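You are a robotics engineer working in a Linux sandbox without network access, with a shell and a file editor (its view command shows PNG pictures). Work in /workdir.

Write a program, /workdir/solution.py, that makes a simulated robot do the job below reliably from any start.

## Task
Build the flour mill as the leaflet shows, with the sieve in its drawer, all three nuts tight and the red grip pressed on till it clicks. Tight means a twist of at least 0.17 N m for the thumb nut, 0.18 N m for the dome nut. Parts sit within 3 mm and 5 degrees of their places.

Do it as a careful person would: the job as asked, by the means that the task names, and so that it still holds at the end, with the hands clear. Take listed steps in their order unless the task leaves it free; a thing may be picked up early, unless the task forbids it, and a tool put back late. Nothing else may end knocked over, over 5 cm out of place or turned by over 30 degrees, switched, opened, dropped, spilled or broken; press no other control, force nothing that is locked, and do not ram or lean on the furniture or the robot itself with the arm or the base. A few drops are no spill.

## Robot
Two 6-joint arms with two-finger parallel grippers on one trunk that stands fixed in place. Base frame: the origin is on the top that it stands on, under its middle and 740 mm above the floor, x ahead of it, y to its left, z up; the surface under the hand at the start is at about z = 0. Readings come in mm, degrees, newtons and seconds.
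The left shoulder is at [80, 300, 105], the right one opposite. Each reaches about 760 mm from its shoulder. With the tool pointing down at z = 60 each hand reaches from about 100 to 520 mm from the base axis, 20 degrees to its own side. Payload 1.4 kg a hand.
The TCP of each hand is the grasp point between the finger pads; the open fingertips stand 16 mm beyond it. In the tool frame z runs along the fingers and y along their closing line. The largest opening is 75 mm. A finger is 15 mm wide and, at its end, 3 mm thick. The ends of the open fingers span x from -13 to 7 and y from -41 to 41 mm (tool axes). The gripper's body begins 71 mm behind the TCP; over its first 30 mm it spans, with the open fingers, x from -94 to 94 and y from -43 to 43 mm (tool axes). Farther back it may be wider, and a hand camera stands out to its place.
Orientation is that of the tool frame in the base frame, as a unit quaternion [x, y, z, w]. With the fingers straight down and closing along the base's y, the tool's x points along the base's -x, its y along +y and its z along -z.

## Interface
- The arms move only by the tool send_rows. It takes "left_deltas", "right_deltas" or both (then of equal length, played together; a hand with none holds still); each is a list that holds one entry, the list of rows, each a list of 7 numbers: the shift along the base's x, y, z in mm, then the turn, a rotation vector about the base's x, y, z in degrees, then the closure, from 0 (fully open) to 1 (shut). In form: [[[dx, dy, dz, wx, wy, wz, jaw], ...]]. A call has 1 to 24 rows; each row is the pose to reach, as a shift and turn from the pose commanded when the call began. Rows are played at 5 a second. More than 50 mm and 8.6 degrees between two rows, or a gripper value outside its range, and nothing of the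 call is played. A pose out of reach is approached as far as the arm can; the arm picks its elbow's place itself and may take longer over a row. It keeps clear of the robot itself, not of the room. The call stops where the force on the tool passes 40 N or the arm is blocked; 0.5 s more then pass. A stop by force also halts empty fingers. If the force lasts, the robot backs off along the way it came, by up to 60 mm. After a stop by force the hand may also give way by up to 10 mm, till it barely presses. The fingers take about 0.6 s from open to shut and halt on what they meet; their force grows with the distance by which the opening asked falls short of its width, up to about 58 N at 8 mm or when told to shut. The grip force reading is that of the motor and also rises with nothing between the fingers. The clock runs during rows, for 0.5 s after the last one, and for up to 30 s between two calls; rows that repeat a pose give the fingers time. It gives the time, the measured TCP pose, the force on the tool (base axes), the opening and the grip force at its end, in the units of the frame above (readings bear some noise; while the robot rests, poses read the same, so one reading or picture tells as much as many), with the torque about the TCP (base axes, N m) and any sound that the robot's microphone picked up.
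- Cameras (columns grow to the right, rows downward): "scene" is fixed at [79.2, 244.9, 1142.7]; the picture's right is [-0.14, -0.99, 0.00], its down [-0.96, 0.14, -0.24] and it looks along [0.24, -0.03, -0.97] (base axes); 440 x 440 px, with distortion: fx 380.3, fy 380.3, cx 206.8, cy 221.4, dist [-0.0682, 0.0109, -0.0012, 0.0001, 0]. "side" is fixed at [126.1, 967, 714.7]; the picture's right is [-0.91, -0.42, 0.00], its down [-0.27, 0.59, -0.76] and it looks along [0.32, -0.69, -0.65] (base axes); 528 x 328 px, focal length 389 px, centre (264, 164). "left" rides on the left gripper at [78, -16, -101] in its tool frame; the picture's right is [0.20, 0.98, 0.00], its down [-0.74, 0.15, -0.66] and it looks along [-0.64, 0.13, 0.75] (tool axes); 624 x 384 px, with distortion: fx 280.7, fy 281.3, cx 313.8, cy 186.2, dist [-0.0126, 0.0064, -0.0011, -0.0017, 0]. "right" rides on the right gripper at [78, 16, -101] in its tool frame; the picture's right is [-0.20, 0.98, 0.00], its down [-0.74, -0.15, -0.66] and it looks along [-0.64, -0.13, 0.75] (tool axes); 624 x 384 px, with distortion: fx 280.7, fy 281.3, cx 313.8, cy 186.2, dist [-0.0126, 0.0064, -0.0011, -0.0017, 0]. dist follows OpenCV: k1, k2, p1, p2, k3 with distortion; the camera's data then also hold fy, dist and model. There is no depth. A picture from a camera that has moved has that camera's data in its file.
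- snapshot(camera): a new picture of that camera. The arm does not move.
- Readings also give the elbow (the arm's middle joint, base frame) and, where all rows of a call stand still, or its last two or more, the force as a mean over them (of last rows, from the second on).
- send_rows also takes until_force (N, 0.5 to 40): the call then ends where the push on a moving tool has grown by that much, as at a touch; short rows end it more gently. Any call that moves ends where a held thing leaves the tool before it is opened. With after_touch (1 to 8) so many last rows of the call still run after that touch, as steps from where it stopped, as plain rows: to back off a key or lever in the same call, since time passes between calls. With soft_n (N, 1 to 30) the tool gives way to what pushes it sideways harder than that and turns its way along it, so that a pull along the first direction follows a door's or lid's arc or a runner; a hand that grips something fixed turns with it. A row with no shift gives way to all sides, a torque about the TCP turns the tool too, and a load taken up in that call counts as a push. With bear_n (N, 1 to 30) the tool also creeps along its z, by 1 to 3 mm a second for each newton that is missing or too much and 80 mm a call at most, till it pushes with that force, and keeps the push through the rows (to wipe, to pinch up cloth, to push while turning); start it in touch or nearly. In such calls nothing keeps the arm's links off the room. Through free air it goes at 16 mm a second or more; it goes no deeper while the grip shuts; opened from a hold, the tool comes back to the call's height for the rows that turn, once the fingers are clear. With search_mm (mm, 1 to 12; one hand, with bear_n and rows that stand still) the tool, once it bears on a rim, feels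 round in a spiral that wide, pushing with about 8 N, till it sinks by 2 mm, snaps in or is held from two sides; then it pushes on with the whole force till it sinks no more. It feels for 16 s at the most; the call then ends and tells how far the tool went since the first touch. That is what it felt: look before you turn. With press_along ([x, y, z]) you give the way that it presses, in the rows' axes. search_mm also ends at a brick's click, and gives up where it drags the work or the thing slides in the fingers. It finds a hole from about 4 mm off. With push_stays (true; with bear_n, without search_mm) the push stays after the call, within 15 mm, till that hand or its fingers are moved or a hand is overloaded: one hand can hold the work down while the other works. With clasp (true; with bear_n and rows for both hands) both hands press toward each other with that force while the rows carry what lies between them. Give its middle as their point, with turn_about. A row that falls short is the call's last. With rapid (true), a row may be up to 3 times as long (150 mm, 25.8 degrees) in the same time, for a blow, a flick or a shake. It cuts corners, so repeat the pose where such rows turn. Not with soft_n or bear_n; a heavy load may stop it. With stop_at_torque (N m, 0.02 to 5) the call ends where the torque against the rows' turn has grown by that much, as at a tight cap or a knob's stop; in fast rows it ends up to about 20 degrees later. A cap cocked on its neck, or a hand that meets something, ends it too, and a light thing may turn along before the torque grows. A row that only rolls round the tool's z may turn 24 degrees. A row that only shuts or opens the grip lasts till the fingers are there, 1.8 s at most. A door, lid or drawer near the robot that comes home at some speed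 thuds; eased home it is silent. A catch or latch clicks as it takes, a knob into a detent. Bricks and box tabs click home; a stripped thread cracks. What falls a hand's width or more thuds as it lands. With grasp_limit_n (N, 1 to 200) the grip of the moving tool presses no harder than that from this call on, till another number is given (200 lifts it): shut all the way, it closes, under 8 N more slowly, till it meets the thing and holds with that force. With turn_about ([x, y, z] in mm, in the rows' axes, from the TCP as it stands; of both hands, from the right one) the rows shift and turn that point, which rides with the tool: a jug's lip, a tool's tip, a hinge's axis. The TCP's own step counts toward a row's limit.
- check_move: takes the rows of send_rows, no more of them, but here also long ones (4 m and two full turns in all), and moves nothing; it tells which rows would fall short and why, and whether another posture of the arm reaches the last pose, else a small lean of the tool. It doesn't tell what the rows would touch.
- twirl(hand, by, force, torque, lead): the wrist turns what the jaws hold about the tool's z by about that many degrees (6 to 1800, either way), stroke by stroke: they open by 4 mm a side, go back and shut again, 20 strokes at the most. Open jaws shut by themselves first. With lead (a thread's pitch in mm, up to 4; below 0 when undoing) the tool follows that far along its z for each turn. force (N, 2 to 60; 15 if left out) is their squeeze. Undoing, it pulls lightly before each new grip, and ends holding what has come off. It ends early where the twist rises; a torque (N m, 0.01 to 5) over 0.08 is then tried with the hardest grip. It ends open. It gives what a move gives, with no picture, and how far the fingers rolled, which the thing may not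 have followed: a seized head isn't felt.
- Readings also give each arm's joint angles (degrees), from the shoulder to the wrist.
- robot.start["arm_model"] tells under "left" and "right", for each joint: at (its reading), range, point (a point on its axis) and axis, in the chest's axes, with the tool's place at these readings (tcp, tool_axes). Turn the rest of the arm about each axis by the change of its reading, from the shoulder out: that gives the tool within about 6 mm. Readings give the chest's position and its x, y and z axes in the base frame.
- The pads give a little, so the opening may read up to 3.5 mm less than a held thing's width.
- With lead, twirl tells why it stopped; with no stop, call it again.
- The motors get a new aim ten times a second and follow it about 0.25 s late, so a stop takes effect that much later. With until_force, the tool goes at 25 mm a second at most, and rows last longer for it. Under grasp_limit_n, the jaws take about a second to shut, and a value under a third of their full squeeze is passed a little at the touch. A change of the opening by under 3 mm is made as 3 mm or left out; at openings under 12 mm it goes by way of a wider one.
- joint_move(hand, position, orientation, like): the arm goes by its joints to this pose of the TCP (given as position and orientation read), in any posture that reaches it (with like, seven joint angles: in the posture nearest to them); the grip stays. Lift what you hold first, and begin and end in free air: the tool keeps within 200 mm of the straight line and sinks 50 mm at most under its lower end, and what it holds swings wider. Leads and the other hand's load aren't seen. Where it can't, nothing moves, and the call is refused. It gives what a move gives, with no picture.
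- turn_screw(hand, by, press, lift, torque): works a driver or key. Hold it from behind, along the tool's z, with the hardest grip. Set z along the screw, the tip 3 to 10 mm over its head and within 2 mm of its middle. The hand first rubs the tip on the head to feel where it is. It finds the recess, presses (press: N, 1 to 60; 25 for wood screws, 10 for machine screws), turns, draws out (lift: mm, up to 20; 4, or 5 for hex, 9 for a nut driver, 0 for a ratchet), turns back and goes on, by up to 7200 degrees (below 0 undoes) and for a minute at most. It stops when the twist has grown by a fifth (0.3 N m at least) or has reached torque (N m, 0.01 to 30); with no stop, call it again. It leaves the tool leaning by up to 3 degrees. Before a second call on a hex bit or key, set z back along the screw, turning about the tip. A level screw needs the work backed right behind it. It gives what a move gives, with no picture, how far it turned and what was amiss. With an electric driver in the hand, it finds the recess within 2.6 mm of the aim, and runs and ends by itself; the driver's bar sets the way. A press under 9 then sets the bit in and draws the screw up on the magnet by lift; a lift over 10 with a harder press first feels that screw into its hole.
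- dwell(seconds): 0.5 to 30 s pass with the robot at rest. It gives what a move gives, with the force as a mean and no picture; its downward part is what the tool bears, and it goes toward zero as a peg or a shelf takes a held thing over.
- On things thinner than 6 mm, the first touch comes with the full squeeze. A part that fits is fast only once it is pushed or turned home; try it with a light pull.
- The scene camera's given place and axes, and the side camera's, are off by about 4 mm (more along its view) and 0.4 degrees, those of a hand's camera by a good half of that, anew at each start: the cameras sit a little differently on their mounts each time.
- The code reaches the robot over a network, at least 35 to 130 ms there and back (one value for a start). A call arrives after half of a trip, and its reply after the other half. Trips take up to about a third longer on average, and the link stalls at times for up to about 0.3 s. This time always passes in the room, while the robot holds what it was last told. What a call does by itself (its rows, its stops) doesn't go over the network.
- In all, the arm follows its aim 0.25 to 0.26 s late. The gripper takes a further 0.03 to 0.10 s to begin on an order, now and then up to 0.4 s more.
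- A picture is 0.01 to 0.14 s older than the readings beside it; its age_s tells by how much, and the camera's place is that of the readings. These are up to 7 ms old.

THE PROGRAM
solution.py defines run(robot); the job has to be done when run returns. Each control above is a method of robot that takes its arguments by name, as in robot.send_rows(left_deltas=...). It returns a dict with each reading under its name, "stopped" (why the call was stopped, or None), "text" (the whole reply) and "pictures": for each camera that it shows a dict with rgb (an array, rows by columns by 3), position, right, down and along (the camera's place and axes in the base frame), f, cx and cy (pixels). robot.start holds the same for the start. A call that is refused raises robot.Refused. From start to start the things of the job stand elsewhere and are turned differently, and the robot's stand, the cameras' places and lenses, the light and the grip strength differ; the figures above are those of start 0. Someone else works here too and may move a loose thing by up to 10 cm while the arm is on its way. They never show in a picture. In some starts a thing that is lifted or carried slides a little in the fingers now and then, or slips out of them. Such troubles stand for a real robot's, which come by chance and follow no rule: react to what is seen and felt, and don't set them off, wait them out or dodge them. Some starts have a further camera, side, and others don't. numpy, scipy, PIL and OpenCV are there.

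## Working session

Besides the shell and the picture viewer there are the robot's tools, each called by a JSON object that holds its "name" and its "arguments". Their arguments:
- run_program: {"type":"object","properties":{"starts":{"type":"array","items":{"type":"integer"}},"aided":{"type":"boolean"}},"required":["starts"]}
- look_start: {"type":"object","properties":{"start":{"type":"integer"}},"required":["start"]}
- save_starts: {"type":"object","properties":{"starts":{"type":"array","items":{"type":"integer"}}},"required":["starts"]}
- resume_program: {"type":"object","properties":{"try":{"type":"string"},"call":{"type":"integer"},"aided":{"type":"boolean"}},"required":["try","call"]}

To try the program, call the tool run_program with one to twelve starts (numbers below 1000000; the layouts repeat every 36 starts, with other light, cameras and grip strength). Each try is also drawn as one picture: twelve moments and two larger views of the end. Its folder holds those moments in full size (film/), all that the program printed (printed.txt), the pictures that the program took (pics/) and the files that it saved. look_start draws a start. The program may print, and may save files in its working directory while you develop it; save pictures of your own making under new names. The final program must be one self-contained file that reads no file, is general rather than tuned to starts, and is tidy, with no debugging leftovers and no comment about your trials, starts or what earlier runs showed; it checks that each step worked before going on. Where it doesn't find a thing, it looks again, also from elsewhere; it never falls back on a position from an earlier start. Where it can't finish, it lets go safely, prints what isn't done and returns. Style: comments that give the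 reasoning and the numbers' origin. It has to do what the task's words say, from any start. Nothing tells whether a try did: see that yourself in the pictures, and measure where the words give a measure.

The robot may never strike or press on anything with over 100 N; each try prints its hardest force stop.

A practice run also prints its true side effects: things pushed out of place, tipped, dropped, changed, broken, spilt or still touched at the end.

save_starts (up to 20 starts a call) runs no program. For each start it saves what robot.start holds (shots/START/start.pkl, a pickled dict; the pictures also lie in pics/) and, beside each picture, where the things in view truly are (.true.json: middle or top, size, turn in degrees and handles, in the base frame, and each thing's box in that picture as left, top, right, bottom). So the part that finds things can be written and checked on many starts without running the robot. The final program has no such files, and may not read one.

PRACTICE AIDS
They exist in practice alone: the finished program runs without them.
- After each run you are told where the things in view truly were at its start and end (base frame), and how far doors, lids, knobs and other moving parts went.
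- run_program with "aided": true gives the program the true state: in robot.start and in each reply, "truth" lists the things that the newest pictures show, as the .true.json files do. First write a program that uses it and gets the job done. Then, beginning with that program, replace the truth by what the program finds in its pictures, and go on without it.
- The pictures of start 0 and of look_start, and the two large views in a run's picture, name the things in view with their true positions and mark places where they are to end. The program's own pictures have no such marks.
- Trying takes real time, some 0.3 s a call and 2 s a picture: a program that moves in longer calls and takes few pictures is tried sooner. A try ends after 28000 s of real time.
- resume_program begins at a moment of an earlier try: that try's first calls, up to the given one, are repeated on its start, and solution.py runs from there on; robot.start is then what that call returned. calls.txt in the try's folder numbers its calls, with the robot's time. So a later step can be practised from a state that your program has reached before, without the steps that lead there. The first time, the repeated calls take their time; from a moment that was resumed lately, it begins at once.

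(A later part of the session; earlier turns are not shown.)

```bash
cd /workdir; cat src/p80_fit.py src/p82_drawer.py src/p85_screw.py
```

```text
# ----------------------------------------------------------------------------
# Lowering parts into their places.
# ----------------------------------------------------------------------------

# A seat: the height of a part's foot when it is home and its place there, in the frame of what it goes
# on; the heights at which that foot meets something that it has to slip over or into; how far above
# the seat it may be let go; and for a nut how far it has to be screwed down, and the thread's pitch.
Seat = collections.namedtuple("Seat", "kind z gates x y on drop thread pitch", defaults=(0, 0, "case", 0, 0, 0))
SHAFT_FOOT = 64.8
SHAFT_TOP, SHOULDER_TOP = SHAFT_FOOT + SHAFT_LENGTH, SHAFT_FOOT + 103
SIEVE_SEAT = Seat("sieve", 24, (46,), y=-8.5, on="drawer", drop=14)
CRANK_SEAT = Seat("crank", SHOULDER_TOP + 9, (SHAFT_TOP,))
DOME_SEAT = Seat("dome nut", SHOULDER_TOP + 20, (SHAFT_TOP,), thread=8, pitch=1.25)
GRIP_SEAT = Seat("grip", 10, (CRANK_PIN_TOP,), x=CRANK_PIN_X, on="crank", thread=2)
NUT_SEATS = [Seat("thumb nut", 156, (ROD_TOP,), x=x, thread=6, pitch=1.0) for x in (ROD_X, -ROD_X)]
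STACK = [
    Seat("shaft", SHAFT_FOOT, (BEARING_TOP,)),
    Seat("cone", 86.8, (SHAFT_TOP, SHOULDER_TOP), drop=32),
    Seat("ring", DECK, (SHAFT_TOP, 81.3), drop=2),
    Seat("hopper", 94, (SHAFT_TOP, 102)),
    *(Seat("pillar", DECK, (ROD_TOP,), x=x, drop=16) for x in (ROD_X, -ROD_X)),
    Seat("bridge", 146, (SHAFT_TOP, ROD_TOP)),
    *NUT_SEATS,
    Seat("bush", 147, (SHAFT_TOP, SHOULDER_TOP, 156)),
    Seat("spacer", SHOULDER_TOP, (SHAFT_TOP,)),
    CRANK_SEAT, DOME_SEAT, GRIP_SEAT,
]


def seated(seat, spin=0.0, above=0.0):
    return upright(seat.x, seat.y, seat.z + above, spin)


def plan_put(space, seat, base, grasp, turns):
    """The cost of lowering a part with this grasp onto a base at that pose, at the best of the
    (cost, spin) turns; then that spin and the height of letting go."""
    if seat is CRANK_SEAT and abs(grasp.pose[0, 3]) > CRANK_PIN_X / 2:  # held by its pin, it sags
        return math.inf, None, None
    T, top = base @ seated(seat, 0, seat.thread), seat.gates[0] - seat.z - seat.thread + 16
    heights = np.r_[np.arange(top, seat.drop + 8, -16), np.arange(seat.drop, -1, -2 if seat.drop < 30 else -4)]
    choices = [(cost + joint_cost(space.arm, [lifted(T @ spun(spin) @ grasp.pose, h) for h in (top, 0)])[0], spin)
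               for cost, spin in turns]
    lowest = {}

    def extra(spin):
        best, least = math.inf, 15.0
        for h in heights:
            # Seated, the fingertips are close over the part below: judge from 3 mm higher.
            q = space.arm.joints_for(lifted(T @ spun(spin) @ grasp.pose, h + 3))
            least = min(least, space.gap(q, opened(grasp.width, 3)) if q is not None else 0)
            if gap_cost(least) == math.inf:
                break
            if h <= seat.drop and gap_cost(least) + h / 6 < best:
                best, lowest[spin] = gap_cost(least) + h / 6, h
        return best

    cost, spin = cheapest(choices, extra)
    return cost, spin, lowest.get(spin)


def feel_in(arm, point, along, width, twist=0.0):
    """Bear lightly one way and sweep a spiral across it: a part goes in where it passes its hole.
    The joints' friction takes up the first 3 mm or so of the spiral's radius."""
    centre, about = arm.aim, carry(arm.aim, point)
    across = np.linalg.svd(along[None])[2][1:]
    aims = []
    for k in range(int(22 * width)):
        aim = turned(centre, UP * twist * math.sin(k / 2), about)
        aims.append(arm.pressing(shifted(aim, heading(45 * k)[:2] @ across * (1.5 + k / 4)), point, along * 1.0))
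    arm.send([between(centre, aims[0], 0.5), *aims, centre])


def lower(arm, thing, seat, spin, release):
    """Thread the held part down to its seat, or to so far above it."""
    world = arm.world
    base, shaft = world.the(seat.on), world.the("shaft")
    end, guides = seat.z + seat.thread + release, [base]
    if SHAFT_TOP in seat.gates:  # the shaft leans by up to a degree in the play of its bearing
        shaft.put(base, seated(STACK[0]), [0.2, 0.2, 0.3, 0.7, 0.7, 0])
        guides.append(shaft)

    def place(z, gate):
        T = base.pose @ upright(seat.x, seat.y, z, spin)
        return pose(carry(shaft.pose, UP * (z - SHAFT_FOOT)), T[:3, :3]) if gate in (SHAFT_TOP, SHOULDER_TOP) else T

    def goal(z, gate):
        return place(z, gate) @ inverse(thing.local)

    def look(*wanted):
        thing.loosen([0.1, 0.1, 0.1, 0.3, 0.3, 0.2])
        world.look(arm, thing, *wanted)
        return any(world.seen[guide] is not False for guide in wanted)

    def enter(gate):
        """A part that stands on the rim sinks by 2 or 3 mm too, as the fingers and the wrist give."""
        passed = max(gate - 6, (gate + end) / 2 - 0.5)
        for attempt in range(3):
            if threaded(world, thing, seat, passed):
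                return True
            if attempt:
                arm.move(goal(gate + 6, gate), step=6)
            elif not descend(gate + 5, gate):
                return False
            look(*guides[:1 + (gate == SHAFT_TOP)])
            settle(arm, goal(gate + 2.5, gate), thing.local[:3, 3], 0.6, 1.5)
            world.note("aligned", difference(thing.pose, place(gate, gate)))
            arm.glide(lifted(arm.aim, -4.5 - min(9, gate - end + 2)), 1.5)
            world.note("sank to", difference(thing.pose, place(gate, gate)))
            if not threaded(world, thing, seat, passed):
                feel_in(arm, thing.local[:3, 3], -UP, 1 + attempt / 3, 0 if thing.kind in ROUND else 2)
                world.note("felt", difference(thing.pose, place(gate, gate)))
        return threaded(world, thing, seat, passed)

    def descend(z, gate):
        """Step by step, since the joints' friction would set off a stop by force that is fine enough.
        If something is in the way, the soft arm bears on it with about half a newton for each mm."""
        for _ in range(10):
            height = carry(inverse(base.pose), thing.place)[2]
            if height < z + 2 or arm.strain()[2] < -12:
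                break
            arm.push(goal(max(z, height - 20), gate), step=7)
        return threaded(world, thing, seat, z + 4.5)

    if not threaded(world, thing, seat, seat.gates[0]):
        arm.travel(goal(seat.gates[0] + 16, None))
        if not look(*guides):
            arm.tool.loosen(3 * SLACK)
            if not look(*guides):
                raise Lost(base)
        settle(arm, goal(seat.gates[0] + 10, seat.gates[0]), thing.local[:3, 3], 4, 5, tries=2)
    if all(map(enter, seat.gates)) and descend(end + 1, seat.gates[-1]):
        short = (goal(end, seat.gates[-1]) - arm.pose)[2, 3]
        arm.glide(lifted(arm.aim, short - (0 if release else 3)), 3)
        look(base)
        world.note("end", difference(thing.pose, place(end, seat.gates[-1])))
        if norm((thing.pose - place(end, seat.gates[-1]))[:2, 3]) < 4.5:
            return
    arm.move(lifted(arm.pose, 10), step=5)
    arm.move(goal(seat.gates[0] + 16, None), step=8)
    thing.loosen([1, 1, 1, 3, 3, 1])
    arm.tool.loosen(2 * SLACK)
    raise Trouble(f"the {thing.kind} does not go on")


def threaded(world, thing, seat, below):
    """Is the part over its seat, with its foot below that height?"""
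    T = inverse(world.the(seat.on).pose) @ thing.pose
    x, y, z = T[:3, 3]
    if thing.kind in TWO_FOLD:  # such a wide part may be down at one end only
        z += 50 * math.sin(math.radians(lean_of(T)))
    return math.hypot(x - seat.x, y - seat.y) < 8 and seat.z - 12 < z < below


def let_go(arm, thing, seat, spin):
    """Open the fingers and see that the part is down on its seat, or on its thread."""
    world = arm.world
    base = world.the(seat.on)
    thing.hand_to(base)
    left, rest = thing.local, seated(seat, spin, seat.thread)
    arm.release(4)

    def expect():
        if seat is CRANK_SEAT:  # its weight tips it in the play of its hole
            thing.put(base, rest @ pose(UP, ry(8)), [1.5, 1.5, 0.7, 2, 2, 4])
        else:
            play = 1.2 if seat.gates == (SHAFT_TOP,) else 0.4
            thing.put(base, rest, [play, play, 1.2, 0.7, 0.7, 0 if thing.kind in ROUND else 1.0])

    expect()
    seen = False
    for height in (10, max(25, seat.gates[0] - left[2, 3])):
        arm.withdraw(height)
        seen = seen or world.look(arm, thing, base) or world.seen[thing]
    off = difference(thing.local, rest)
    world.note("seated", seen, off)
    if not seen and search(world, thing):
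        raise Trouble(f"the {thing.kind} has fallen off")
    if not seen:  # it was on its way down and is not on the table: its neighbours hide it
        expect()
        thing.known = True
    elif off[2] > 4 if seat is CRANK_SEAT else off[2] > 2.6 or norm(off[3:5]) > 4:
        raise Trouble(f"the {thing.kind} is not down")


def bring(world, thing, seat, turns=None):
    """Take a part and lower it to its seat at one of the (cost, spin) turns. Returns the arm and spin."""
    base = world.the(seat.on)
    turns = turns or [(0, spin) for spin in spins(thing.kind)]

    def plan(space, grasp):
        return plan_put(space, seat, base.pose, grasp, turns)[0]

    arm = world.holder(thing)
    if threaded(world, thing, seat, seat.gates[0]):  # an earlier attempt has left it part way down
        if not arm:
            (cost, arm, spin, grasp), _ = ways_to_take(world, thing, lambda *_: 0)
            if cost == math.inf:
                raise Trouble(f"neither hand gets at the {thing.kind}")
            take_hold(arm, thing, grasp, spin)
        spin, release = yaw_of(inverse(base.pose) @ thing.pose), seat.drop
        spin = spin - wrap(spin, 180) if thing.kind in TWO_FOLD else spin
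    else:
        arm = fetch(world, thing, plan)
        cost, spin, release = plan_put(Space(arm, [thing]), seat, base.pose, grasp_of(arm), turns)
        if cost == math.inf:
            raise Trouble(f"the {thing.kind} has shifted too far in the fingers")
    try:
        lower(arm, thing, seat, spin, release)
    except Lost as lost:
        if lost.thing is not thing or not threaded(world, thing, seat, seat.gates[0]):
            raise  # else it has only slid down to where it belongs
    return arm, spin


def fit_part(world, thing, seat, turns=None):
    arm, spin = bring(world, thing, seat, turns)
    let_go(arm, thing, seat, spin)
# ----------------------------------------------------------------------------
# The drawer. It is carried in as far as the fingers fit under the case's top
# plate, and then pushed home by its knob.
# ----------------------------------------------------------------------------

DRAWER_OUT, DRAWER_LET_GO = 135.0, 34.0  # how far it stands out: clear of the case's foot, and at the end
DRAWER_FOOT, DRAWER_LIFT = 12.0, 1.2  # it has 4 mm of room above it, and may as well touch below
LEDGE, MOUTH = 121.5, 112.0  # here its back is over the case's foot but short of its top, and at its walls


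def in_lane(out, above=DRAWER_LIFT):
    return pose((0, -out, DRAWER_FOOT + above))


def behind_knob(grasp, out):
    """The pose, in the case's frame, of shut fingers that touch the knob of a drawer that is so far out."""
    return in_lane(out, 0) @ shifted(grasp.pose, (0, -27.5, -16))


def lane_poses(grasp):
    """The tool's poses, in the case's frame, all through putting the drawer in."""
    return ([in_lane(DRAWER_OUT, above) @ grasp.pose for above in (25, DRAWER_LIFT)]
            + [in_lane(out) @ grasp.pose for out in (85, DRAWER_LET_GO)]
            + [in_lane(DRAWER_LET_GO, 35) @ grasp.pose, behind_knob(grasp, DRAWER_LET_GO + 10), behind_knob(grasp, 0)])


def plan_lane(space, case, grasp):
    cost, qs = joint_cost(space.arm, [case @ T for T in lane_poses(grasp)])
    if cost == math.inf:
        return cost
    return cost + gap_cost(min(space.gap(q, opening) for q, opening in zip(qs, (13, 13, 13, 21, 21, 0, 0))))


def slide_in(arm):
    """Carry the held drawer into the case."""
    world = arm.world
    case, drawer = world.the("case"), world.the("drawer")

    def goal(out, above=DRAWER_LIFT):
        return case.pose @ in_lane(out, above) @ inverse(drawer.local)

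    def out():
        return -carry(inverse(case.pose), drawer.place)[1]

    def look():
        drawer.loosen([0.2, 0.2, 0.2, 0.4, 0.4, 0.4])
        case.loosen(lying("case", 0.3, 0.2))
        world.look(arm, drawer, case)
        if world.seen[case] is False and not world.look(arm, case):
            raise Lost(case)
        world.note("drawer", difference(drawer.pose, case.pose @ in_lane(0)))

    arm.travel(goal(DRAWER_OUT, 25))
    look()
    for attempt in range(4):
        back = carry(drawer.local, (0, 50, 0))
        settle(arm, goal(LEDGE + 4, 9), back, 2.5, 2.5)
        look()
        settle(arm, goal(LEDGE, 6), back, 1.2, 2)
        settle(arm, goal(LEDGE, 0.5), back, 0.8, 1)
        world.note("ledge", difference(drawer.pose, case.pose @ in_lane(0, 0)))
        arm.glide(shifted(arm.aim, case.pose[:3, 1] * (out() - MOUTH + 12)), 2)
        if out() > MOUTH - 5:
            feel_in(arm, back, case.pose[:3, 1], 1 + attempt / 3)
        if out() < MOUTH - 5:
            break
        arm.move(goal(DRAWER_OUT, 9), step=6)
    else:
        raise Trouble("the drawer does not go into the case")
    for stop in (80, 55, DRAWER_LET_GO):
        arm.push(goal(stop), step=5, until_force=8)
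        look()
    if out() > DRAWER_LET_GO + 20:
        raise Trouble("the drawer sticks")
    arm.glide(lifted(arm.aim, -5), 2)
    stands = out()
    arm.release(4)
    drawer.put(case, in_lane(stands, 0), [0.8, 2, 0.3, 0.3, 0.3, 0.8])
    arm.withdraw(35)


def push_home(world):
    arm, case, drawer = world.builder, world.the("case"), world.the("drawer")
    space = Space(arm, [drawer], alone=True)
    grasp = cheapest([(g.cost, g) for g in grasps("drawer")], lambda g: plan_lane(space, case.pose, g))[1]
    if grasp is None:
        raise Trouble("no room to push the drawer")
    world.helper.park()
    arm.grip(0)
    for force in (3.5, 4.5, 6):  # the case itself slides at about 8 N
        arm.travel(case.pose @ behind_knob(grasp, 10 - drawer.local[1, 3]))
        arm.move(case.pose @ behind_knob(grasp, 0), step=4)
        arm.glide(arm.pressing(arm.aim, UP * 8, case.pose[:3, 1] * force), 4)
        arm.move(case.pose @ behind_knob(grasp, 10), step=8)
        arm.withdraw(20)
        drawer.put(case, in_lane(0, 0), [0.8, 3, 0.3, 0.3, 0.3, 0.5])
        case.loosen(lying("case", 1, 0.5))
        seen = world.look(arm, drawer, case)
        world.note("home", seen, difference(drawer.local, in_lane(0, 0)))
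        if seen and drawer.local[1, 3] > -1.5:
            return
    raise Trouble("the drawer does not shut")


def fit_drawer(world):
    case, drawer = world.the("case"), world.the("drawer")
    if drawer.parent is not case:
        if not world.holder(drawer):
            make_site(world)
        slide_in(fetch(world, drawer, lambda space, g: plan_lane(space, case.pose, g)))
    push_home(world)
# ----------------------------------------------------------------------------
# Nuts. The hand can't point straight down at the top of the mill, so the whole
# arm swings the leaning fingers about the thread, stroke by stroke.
# ----------------------------------------------------------------------------

NUT_HOLD = 3.5  # the fingertips stay this far over the nut's foot, clear of what it is screwed down on
NUT_PLAY = 6.0  # on the way back each finger stands off by this much
SNUG, TIGHT = 0.11, 0.24  # N m: the first firm rise, and a third over the twist that is asked for
FINGER_TIGHT = 36  # degrees from snug to where the fingers slip on the nut, at about 0.35 N m


def plan_stroke(space, kind, T):
    """The grasp and the first and last spin of the longest clockwise stroke round a nut at T."""
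    best = (None, 0, 0)
    opening = opened(HOLDS[kind][0].width, NUT_PLAY)
    facing = round(space.arm.radial(T[:3, 3]) - yaw_of(T))
    for lean in (30, 35, 25, 40, 45):
        grasp, first = leaning((0, 0, NUT_HOLD), 0, lean), None
        for spin in range(facing + 80, facing - 85, -5):
            qs = [space.arm.joints_for(lifted(T @ spun(spin) @ grasp, h)) for h in (-8, 3, 12)]
            if min(map(joint_room, qs)) < 5 or space.gap(qs[1], opening, enough=8) < 4:
                first = None
                continue
            first = spin if first is None else first
            if first - spin > best[1] - best[2]:
                best = (grasp, first, spin)
    return best


class Spanner:
    """One arm's strokes on one nut."""

    def __init__(self, arm, nut):
        self.arm, self.nut = arm, nut
        self.grasp, self.first, self.last = plan_stroke(Space(arm, [nut]), nut.kind, nut.pose)
        if self.first - self.last < 40:
            raise Trouble(f"no room to turn the {nut.kind}")
        self.width = HOLDS[nut.kind][0].width
        self.open = opened(self.width, NUT_PLAY)

    def goal(self, spin, height=0.0):
        return lifted(self.nut.pose @ spun(spin) @ self.grasp, height)

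    def spin(self):
        return self.first + wrap(yaw_of(inverse(self.nut.pose) @ self.arm.pose @ inverse(self.grasp)) - self.first)

    def arc(self, start, end, height=0.0):
        """Rows of up to 20 degrees; the last is repeated, as rapid rows cut corners."""
        spins = np.linspace(start, end, int(abs(end - start) / 20.01) + 2)[1:]
        return [self.arm.aim_for(self.goal(spin, height)) for spin in (*spins, end)]

    def approach(self):
        self.arm.grip(self.open)
        self.arm.travel(self.goal(self.first, 25))
        self.arm.world.look(self.arm, self.nut, self.nut.parent)
        self.arm.move(self.goal(self.first), step=8)

    def line_up(self):
        self.arm.world.look(self.arm, self.nut)
        settle(self.arm, self.goal(self.first), (FINGER_FRONT, 0, FINGER_TIP), 2.2, 1.6, tries=2)

    def spin_down(self, press):
        """A quick stroke and back, for a nut that runs freely."""
        forth, back = [self.arm.aim] + self.arc(self.first, self.last, -press), self.arc(self.last, self.first)
        back.insert(0, forth[-1])
        return self.arm.send(forth + back, [0] * len(forth) + [self.open] * len(back), rapid=True)

    def twist(self, by, torque=None):
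        """Grip and turn till the torque is met; tells the turn made and whether it was."""
        arm, start = self.arm, self.spin()
        if abs(arm.grip(0) - self.width + 1) > 3:
            raise Trouble(f"the fingers missed the {self.nut.kind}")
        if torque:
            stopped = arm.send(self.arc(start, start - by), rapid=True, stop_at_torque=torque)
        else:
            turns = np.linspace(0, by, int(abs(by) / 5) + 2)
            stopped = arm.send([arm.aim_for(self.goal(start - turn)) for turn in turns])
        arm.world.note("torque", np.round(arm.torque, 2).tolist())
        end = self.spin()
        back = [arm.aim] + self.arc(end, self.first)
        arm.send(back, [self.open] * len(back), rapid=True)
        return start - end, "torque" in (stopped or "")


def screw_down(arm, nut, seat, attend=None):
    """Run a nut that sits on its thread down to its seat and tighten it. Before each stroke, attend
    is told how many millimetres are left."""
    spanner = Spanner(arm, nut)
    stroke = spanner.first - spanner.last
    arm.world.note("stroke", round(180 - lean_of(spanner.grasp)), spanner.first, spanner.last)

    def sink(turn):
        nut.local = lifted(nut.local, -turn / 360 * seat.pitch)
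        nut.loosen([0, 0, 0.25, 0, 0, 0])

    spanner.approach()
    for n in range(int(16 * 360 / stroke)):
        if n % 3 == 0 or nut.local[2, 3] - seat.z < 1.8:
            spanner.line_up()
        left = nut.local[2, 3] - seat.z
        arm.world.note("left", round(left, 2))
        if attend:
            attend(left)
        # The pictures give the height to half a millimetre; within that of the seat, go by feel.
        if left > 0.8 + stroke / 360 * seat.pitch and n * stroke / 360 < seat.thread / seat.pitch + 3:
            spanner.spin_down(6 if n < 3 else 0)  # some 3 N of push, till the thread has caught
            sink(stroke)
            continue
        turn, snug = spanner.twist(stroke, SNUG)
        arm.world.note("twist", round(turn), snug)
        sink(turn)
        for _ in range(3 if snug else 0):
            spanner.twist(FINGER_TIGHT)
            turn, tight = spanner.twist(20, TIGHT)
            arm.world.note("check", round(turn), tight)
            if tight and turn < 14:
                return spanner
    raise Trouble(f"the {nut.kind} does not get tight")


def tighten_thumb_nut(world, nut, seat):
    world.helper.park()
    screw_down(world.builder, nut, seat)
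    world.builder.withdraw(30)
```

```bash
cd /workdir; cat src/p87_crank.py src/p90_site.py src/p95_run.py src/p64_survey.py
```

```text
# ----------------------------------------------------------------------------
# The crank. The shaft turns along with the dome nut, so the other hand holds
# the crank's pin meanwhile.
# ----------------------------------------------------------------------------


def steadying(world, T):
    """(cost, grasp) choices for the helping hand on the pin of a crank at T, judged by the joints and
    by how far round the shaft the hand stays from the building arm."""
    for lean, yaw in itertools.product(range(35, 80, 10), range(0, 360, 15)):
        point = np.array([CRANK_PIN_X, 0, 12.5]) + heading(yaw) * lean / 12  # a flat hand takes it deeper
        grasp = Grasp(leaning(point, yaw, lean), 8.0, 0)
        if abs(wrap(yaw + yaw_of(T) - world.helper.radial(T[:3, 3]))) > 70:
            continue
        cost, _ = joint_cost(world.helper, [lifted(T @ grasp.pose, h) for h in (-12, 40)])
        palm = carry(T @ grasp.pose, (0, 0, -130)) - T[:3, 3]
        apart = abs(wrap(bearing(palm) - bearing(world.builder.origin[:3, 3] - T[:3, 3])))
        if cost < math.inf:
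            yield cost + max(0, 125 - apart) / 8 + lean / 40, grasp


def best_steadying(world, T):
    space = Space(world.helper, [world.the("crank")], alone=True)

    def extra(grasp):
        return gap_cost(min(space.gap(world.helper.joints_for(lifted(T @ grasp.pose, h)), 24) for h in (-12, 10, 40)))

    return cheapest(steadying(world, T), extra)


def fit_crank(world):
    """It goes on where the helping hand can get at it, and clear of the rods, which it would droop on."""
    case = world.the("case")
    turns = [(best_steadying(world, case.pose @ seated(CRANK_SEAT, spin))[0], spin)
             for spin in range(0, 360, 10) if abs(wrap(spin, 180)) > 35]
    turns = sorted(turn for turn in turns if turn[0] < math.inf)[:10]
    world.note("crank turns", np.array(turns).T)
    if not turns:
        raise Trouble("the other hand would not get at the crank")
    fit_part(world, world.the("crank"), CRANK_SEAT, turns)


def tighten_dome_nut(world):
    builder, helper = world.builder, world.helper
    case, crank, nut = world.the("case"), world.the("crank"), world.the("dome nut")
    builder.park()
    level = seated(CRANK_SEAT, yaw_of(crank.local))
    cost, grasp = best_steadying(world, case.pose @ level)
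    if grasp is None:
        raise Trouble("the other hand can't get at the crank")
    world.note("steady", cost, round(180 - lean_of(grasp.pose)), round(yaw_of(crank.pose @ grasp.pose)))
    reach_for(helper, crank, grasp, 0, (20, 8))
    if not 4 < helper.grip(0) < 11:
        raise Trouble("the fingers missed the crank's pin")
    # Tipped, the crank bites on the shaft and keeps that from turning.
    helper.glide(lifted(helper.aim, -6), 3)
    hold, raised = inverse(crank.pose) @ helper.pose, []

    def attend(left):
        """The nut would jam on the tipped crank's high side, so for the last turns the crank is held
        level, and pushed toward the shaft instead."""
        if left < 4 and not raised:
            raised.append(seated(CRANK_SEAT, yaw_of(crank.local)))
            T = case.pose @ raised[0]
            helper.move(T @ hold, step=3)
            settle(helper, T @ hold, UP * FINGER_TIP, 3, 1.5, tries=2)
            helper.glide(shifted(helper.aim, -4 * T[:3, 0]), 3)
            crank.put(case, raised[0], [1, 1, 0.5, 2, 2, 2])

    screw_down(builder, nut, DOME_SEAT, attend)
    helper.release(6)
    helper.withdraw(35)
    crank.loosen([0.5, 0.5, 0.5, 3, 3, 4])
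    seen = world.look(helper, crank)
    world.note("crank", seen, round(lean_of(crank.local), 1), crank.local[:3, 3], nut.local[:3, 3])
    builder.withdraw(30)
    helper.park()
    if lean_of(crank.local) > 4:
        raise Trouble("the crank is not clamped level")


def point_crank(world):
    """The leaflet shows the crank along the bridge, to the right. The tight nut turns it there."""
    arm, case, crank = world.builder, world.the("case"), world.the("crank")
    spanner = Spanner(arm, world.the("dome nut"))
    spanner.approach()
    for _ in range(10):
        crank.put(case, seated(CRANK_SEAT, yaw_of(crank.local)), [0.8, 0.8, 0.5, 1, 1, 8])
        world.look(arm, crank, case)
        off = wrap(yaw_of(crank.local) - 160) + 160  # only a small overshoot is turned back
        world.note("crank at", round(off, 1), world.seen[crank])
        if abs(off) < 2.5:
            arm.withdraw(30)
            return
        spanner.line_up()
        turn, _ = spanner.twist(min(off, spanner.first - spanner.last))
        crank.local = spun(-turn) @ crank.local
    raise Trouble("the crank does not turn")


def fit_grip(world):
    crank, grip = world.the("crank"), world.the("grip")
    arm, spin = bring(world, grip, GRIP_SEAT)
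    aim, point = arm.aim_for(crank.pose @ seated(GRIP_SEAT, spin) @ inverse(grip.local)), grip.local[:3, 3]
    world.heard = ""
    for force in (12, 18, 24, 30, 35):  # push fits take 6 to 30 N
        if arm.held and not world.heard:
            arm.glide(arm.pressing(aim, point, -UP * force), 6)
    world.note("heard", world.heard, force)
    clicked = bool(world.heard)
    arm.glide(aim, 8)
    let_go(arm, grip, GRIP_SEAT._replace(thread=0), spin)
    if not clicked and grip.local[2, 3] > GRIP_SEAT.z + 0.8:
        raise Trouble("the grip has not clicked")
# ----------------------------------------------------------------------------
# The building site. The case is slid to where the arms reach all of the work,
# and loose parts are taken out of its way and out of the drawer's lane.
# ----------------------------------------------------------------------------

LANE = Body([box(-64, 64, -235, -75, 0, 60, "lane")], 12.0)
# The case's turn against the building arm's line of sight. The bridge can be put on only with the rods
# within 55 degrees of that line, and the hand with the ring passes a rod only beyond 30 degrees.
FACINGS = {218: 0, 322: 0, 142: 1.5, 38: 2.5}


def on_the_way(T, goal, shift, turn):
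    """The case's pose with these shares of the shift and of the turn to the goal done."""
    return upright(*(T + shift * (goal - T))[:2, 3], 0, yaw_of(T) + turn * wrap(yaw_of(goal) - yaw_of(T)))


def sweep(T, goal):
    """Poses that cover the case's way; its turn lags, as the fingers slip."""
    steps = int(max(norm((goal - T)[:2, 3]) / 25, abs(wrap(yaw_of(goal) - yaw_of(T))) / 12)) + 1
    return [on_the_way(T, goal, min(1.0, k / steps * lead), k / steps)
            for k in range(1, steps + 1) for lead in (1.0, 1.6)]


def site_cost(world, T):
    """What the arms' reach says of building the mill at T."""
    far, across = (norm((T - arm.origin)[:2, 3]) for arm in (world.builder, world.helper))
    facing = yaw_of(T) - world.builder.radial(T[:3, 3])
    off, cost = min((abs(wrap(facing - best)), cost) for best, cost in FACINGS.items())
    if not (235 < far < 450 and across < 770 and 30 < abs(wrap(facing, 180)) < 57):
        return math.inf
    return cost + max(0, off - 8) ** 2 / 25 + (max(0, 290 - far, far - 415, (across - 700) / 2) / 15) ** 2


def plan_site(world):
    """The best pose for the case, and the loose things that are in the way there."""
    case, drawer = world.the("case"), world.the("drawer")
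    start = case.pose
    loose = [t for t in world.things if t.known and not t.parent and t.kind not in ("case", "rack", "leaflet")]
    fixed = [(body_of(t.kind), t.pose) for t in world.all("leaflet") + world.all("rack") if t.known]
    bodies = [(body_of(t.kind), t.pose) for t in loose] + fixed + world.obstacles + world.clutter
    outlines = [np.unique(p[p[:, 2] < 80, :2].round(), axis=0) for p in (carry(T, b.points) for b, T in bodies)]
    owner = np.repeat(np.minimum(np.arange(len(bodies)), len(loose)), [len(points) for points in outlines])
    points = np.vstack(outlines)
    near = norm(points - start[:2, 3], axis=1) < 440
    points, owner = points[near], owner[near]

    def gaps(T, middle, half):
        """Of each outline point from a rectangle in the frame T."""
        return (np.abs((points - T[:2, 3]) @ T[:2, :2] - middle) - half).max(1)

    least = np.minimum(8, gaps(start, 0, 75) - 2)
    goals = [(0, start)]
    for dx, dy in itertools.product(range(-160, 161, 16), repeat=2):
        x, y = start[:2, 3] + (dx, dy)
        radial = world.builder.radial(np.array([x, y, 0]))
        for yaw in [yaw_of(start)] + [radial + facing + off for facing in FACINGS for off in (0, 7, -7)]:
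            goals.append((4 + math.hypot(dx, dy) / 40 + abs(wrap(yaw - yaw_of(start))) / 40, upright(x, y, 0, yaw)))
    blockers = {}

    def extra(n):
        T = goals[n][1]
        in_lane = owner[gaps(T, (0, -152), (62, 77)) < (8 if n else 4)]
        if len(loose) in in_lane:
            return math.inf
        swept = [owner[gaps(on, 0, 75) < least] for on in sweep(start, T)] if n else []
        blocking = set(np.concatenate([in_lane[in_lane != loose.index(drawer)], *swept]))
        if len(loose) in blocking:
            return math.inf
        blockers[n] = [loose[k] for k in sorted(blocking)]
        return sum(3 + body_of(thing.kind).reach / 30 for thing in blockers[n])

    def lane_cost(n):
        space = Space(world.builder, [case, drawer, *blockers[n]], [(body_of("case"), goals[n][1])], alone=True)
        return cheapest([(g.cost, g) for g in grasps("drawer")], lambda g: plan_lane(space, goals[n][1], g))[0]

    choices = [(cost + site_cost(world, T), n) for n, (cost, T) in enumerate(goals)]
    choices = sorted((cost + extra(n), n) for cost, n in choices if cost < math.inf)
    cost, n = cheapest(choices[:60], lane_cost)
    if n is None:
        raise Trouble("no place to build the mill")
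    world.note("site", round(cost, 1), start[:2, 3], round(yaw_of(start)), "to", goals[n][1][:2, 3], round(yaw_of(goals[n][1])), [t.kind for t in blockers[n]])
    return goals[n][1] if n else None, blockers[n]


def shift_case(world, goal):
    """Slide the case toward the goal pose, as far as one grasp allows. It weighs more than a hand may
    lift, so the hand only takes half of the weight, which halves the friction."""
    arm, case = world.builder, world.the("case")
    space, sense = Space(arm, [case], alone=True), np.sign(wrap(yaw_of(goal) - yaw_of(case.pose)))

    def reach(grasp):
        """The share of the way that the hand can go; it has to turn a third more than the case."""
        for share in np.linspace(0, 1.3, 14):
            T = on_the_way(case.pose, goal, min(share, 1), share) @ grasp.pose
            cost, qs = joint_cost(arm, [T, lifted(T, 30)])
            if cost == math.inf or space.gap(qs[0], FULL_OPENING) < 4:
                return share - 0.1
        return 1.3

    # The slip should bring the rod toward the middle between the fingers.
    choices = [(14 - 10 * reach(g) + sense * wrap(yaw_of(g.pose), 180) / 24, g) for g in grasps("case")]
    _, _, choice = best_pick(space, "case", case.pose, [c for c in choices if reach(c[1]) > 0])
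    if choice is None:
        raise Trouble("the hand can't get at the case")
    world.helper.park()
    reach_for(arm, case, choice[1], 0, (25, 10))
    shut_on(arm, case, choice[1])
    level = arm.aim[2, 3]
    arm.glide(lifted(arm.aim, 26), 10)  # the arm gives about 0.45 N for each mm
    for _ in range(10):
        miss, turn = (goal - case.pose)[:3, 3] * (1, 1, 0), wrap(yaw_of(goal) - yaw_of(case.pose))
        slip = sense * wrap(yaw_of(inverse(case.pose) @ arm.pose), 180)
        world.note("case", miss, round(turn), round(slip))
        n, centre = int(max(norm(miss) / 8, abs(turn) / 3)) + 1, carry(arm.read, case.local[:3, 3])
        aims = [shifted(turned(arm.aim, UP * turn * k / n, centre), miss * k / n) for k in range(1, min(n, 11) + 1)]
        aims = list(itertools.takewhile(lambda T: joint_room(solve_joints(inverse(arm.origin) @ T)) > 2, aims))
        if norm(miss) < 8 and abs(turn) < 3 or slip > 30 or not aims:
            break
        arm.send(aims + aims[-1:])
        case.loosen([1.5, 1.5, 1.5, 2, 2, 2 + min(abs(turn), 33) / 4])
        world.look(arm, case)
    arm.glide(pose((*arm.read[:2, 3], level), arm.read[:3, :3]), 10)
    arm.release(8)
    case.put(None, upright(*case.place[:2], 0, yaw_of(case.pose)), lying("case", 3, 3))
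    world.look(arm, case)
    arm.withdraw(60)
    world.look(arm, case)


def make_site(world):
    case = world.the("case")
    for _ in range(14):
        goal, blockers = plan_site(world)
        if blockers:
            way = [] if goal is None else [(body_of("case"), T) for T in sweep(case.pose, goal)]
            goal = case.pose if goal is None else goal
            space = Space(world.builder, [case, *blockers], alone=True)
            thing = blockers[0]
            wanted = [g for g in grasps(thing.kind)
                      if (plan_lane(space, goal, g) < 4 if thing.kind == "drawer" else g.cost < 0.6)]
            relay(world, thing, wanted, way + [(LANE, goal)] * (thing.kind != "drawer"))
        elif goal is not None:
            shift_case(world, goal)
        else:
            return
    raise Trouble("the case does not get to its place")
# ----------------------------------------------------------------------------
# The job.
# ----------------------------------------------------------------------------


def steps(world):
    """The leaflet's steps in their order, as (what it is, how it is done)."""
    part = functools.partial
    yield "finding the parts", survey
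    yield "the sieve", part(fit_part, thing=world.the("sieve"), seat=SIEVE_SEAT)
    yield "the drawer", fit_drawer
    unused = list(world.things)
    for seat in STACK[:STACK.index(CRANK_SEAT)]:
        thing = next(t for t in unused if t.kind == seat.kind)
        unused.remove(thing)
        yield f"the {seat.kind}", part(fit_part, thing=thing, seat=seat)
        if seat.pitch:
            yield f"tightening the {seat.kind}", part(tighten_thumb_nut, nut=thing, seat=seat)
    yield "the crank", fit_crank
    yield "the dome nut", part(fit_part, thing=world.the("dome nut"), seat=DOME_SEAT)
    yield "tightening the dome nut", tighten_dome_nut
    yield "pointing the crank", point_crank
    yield "the grip", fit_grip


def recover(world, trouble):
    """Get the empty hands clear, and find again what was lost."""
    for arm in world.arms.values():
        if not arm.held and norm(arm.joints.read - PARKED[arm.side]) > 8:
            with contextlib.suppress(Trouble):
                arm.release(6)
                arm.withdraw(45)
    if isinstance(trouble, Lost):
        thing = trouble.thing
        thing.missed.append(thing.place)
        if thing.parent is None or thing.parent.kind == "rack":
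            if not search(world, thing):
                show(world, thing, True)


def insist(world, step):
    """Do a step, with up to five attempts."""
    for attempt in range(5):
        try:
            return step(world)
        except Trouble as trouble:
            if attempt == 4:
                raise
            print(f"Trying again: {trouble}.")
            world.note("TROUBLE", trouble)
            with contextlib.suppress(Trouble):
                recover(world, trouble)


def run(robot):
    world = World(robot)
    todo = list(steps(world))
    try:
        while todo:
            insist(world, todo[0][1])
            del todo[0]
        print("The mill is built.")
    except Trouble as trouble:
        print(f"Giving up: {trouble}. Not done: {', '.join(name for name, _ in todo)}.")
    for arm in world.arms.values():
        with contextlib.suppress(Trouble):
            if arm.held:
                set_aside(arm)
        with contextlib.suppress(Trouble):
            arm.park()
# ----------------------------------------------------------------------------
# Looking over the table.
# ----------------------------------------------------------------------------

# Azimuth and roll of the lookouts. Between them they see each place from two sides or more.
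LOOKOUTS = {"right": ((65, 0), (55, -70), (0, 20), (-60, 100)),
            "left": ((-65, 0), (-45, 100), (-10, 0), (50, 0), (70, -100))}


def look_round(world, arm, lookouts):
    """Views from those of the lookouts that the arm can get to."""
    views = []
    for azimuth, roll in lookouts:
        with contextlib.suppress(Trouble):
            arm.go(lookout(azimuth, roll))
            views.append(View(world, arm))
    return views


def tour(world, turn=0):
    """Views from all lookouts, or from others that lie so many degrees aside, and from above."""
    views = []
    for side, lookouts in LOOKOUTS.items():
        arm = world.arms[side]
        views += look_round(world, arm, [(azimuth + turn, roll * (1 - abs(turn) / 40) - 2 * turn)
                                         for azimuth, roll in lookouts])
        arm.park()
    return views + [View(world)]


def rise(arm):
    """From the start pose straight up to above everything, leaning out just as far as that needs."""
    x, y, _ = arm.read[:3, 3]
    arm.follow([solve_joints(inverse(arm.origin) @ pose((x, y, z), ry(-lean) @ FINGERS_DOWN))
                for z, lean in ((135, 2), (170, 9), (205, 16), (232, 22))] + [lookout(0, 0)])


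def make_out(world, views):
    """Find all things in pictures whose cameras may be degrees off. The scene camera is off least, so
    the large things that it shows come first and set the other cameras right."""
    things = [thing for thing in world.things if thing.kind not in TALL]
    if not any(thing.known for thing in things):
        locate(world, views[-1:], [thing for thing in things if thing.kind in LANDMARKS])
    learn_from(world, views, world.things)
    locate(world, views, things)
    learn_from(world, views, world.things)


def survey(world):
    for side, arm in world.arms.items():
        world.set_mount(arm, Picture(world.robot.start["pictures"][side]))
        rise(arm)
    views = []
    for turn in (0, 20, -20):
        views += tour(world, turn)
        make_out(world, views)
        if all(thing.known for thing in world.things):
            break
    missing = [thing.kind for thing in world.things if not thing.known and thing.kind != "leaflet"]
    if missing:
        raise Trouble("not found: " + ", ".join(missing))
    find_clutter(world, views)
    kit = [carry(t.pose, body_of(t.kind).points)[:, :2] for t in world.things if t.kind != "leaflet"]
    world.field = ConvexHull(np.vstack(kit)).equations


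def search(world, thing):
    """Look for a lost thing on the table: first round where it was, then everywhere."""
    last = thing.place
    arm = min(world.arms.values(), key=lambda a: norm(a.origin[:2, 3] - last[:2]))
    nearest = min(world.arms.values(), key=lambda a: norm(a.pose[:2, 3] - last[:2]))
    views = [View(world, nearest)]
    world.other(arm).park()
    azimuth = float(np.clip(arm.radial(last), -75, 75))
    for turn in (None, 0, 20):
        if turn is None:
            views += look_round(world, arm, [(azimuth - 15, 55), (azimuth + 15, -55)]) + [View(world)]
        else:
            views = views + tour(world, turn)
        if learn_from(world, views[-10:], world.things)[thing] > 1 and thing.misses(last) < 2:
            world.note("found", thing.kind, "where it was")
            return True
        locate(world, views, [thing])
        if thing.known:
            learn_from(world, views, [thing])
            world.note("found", thing.kind, thing.place, "moved", round(norm(thing.place[:2] - last[:2])))
            return True
    return False
```

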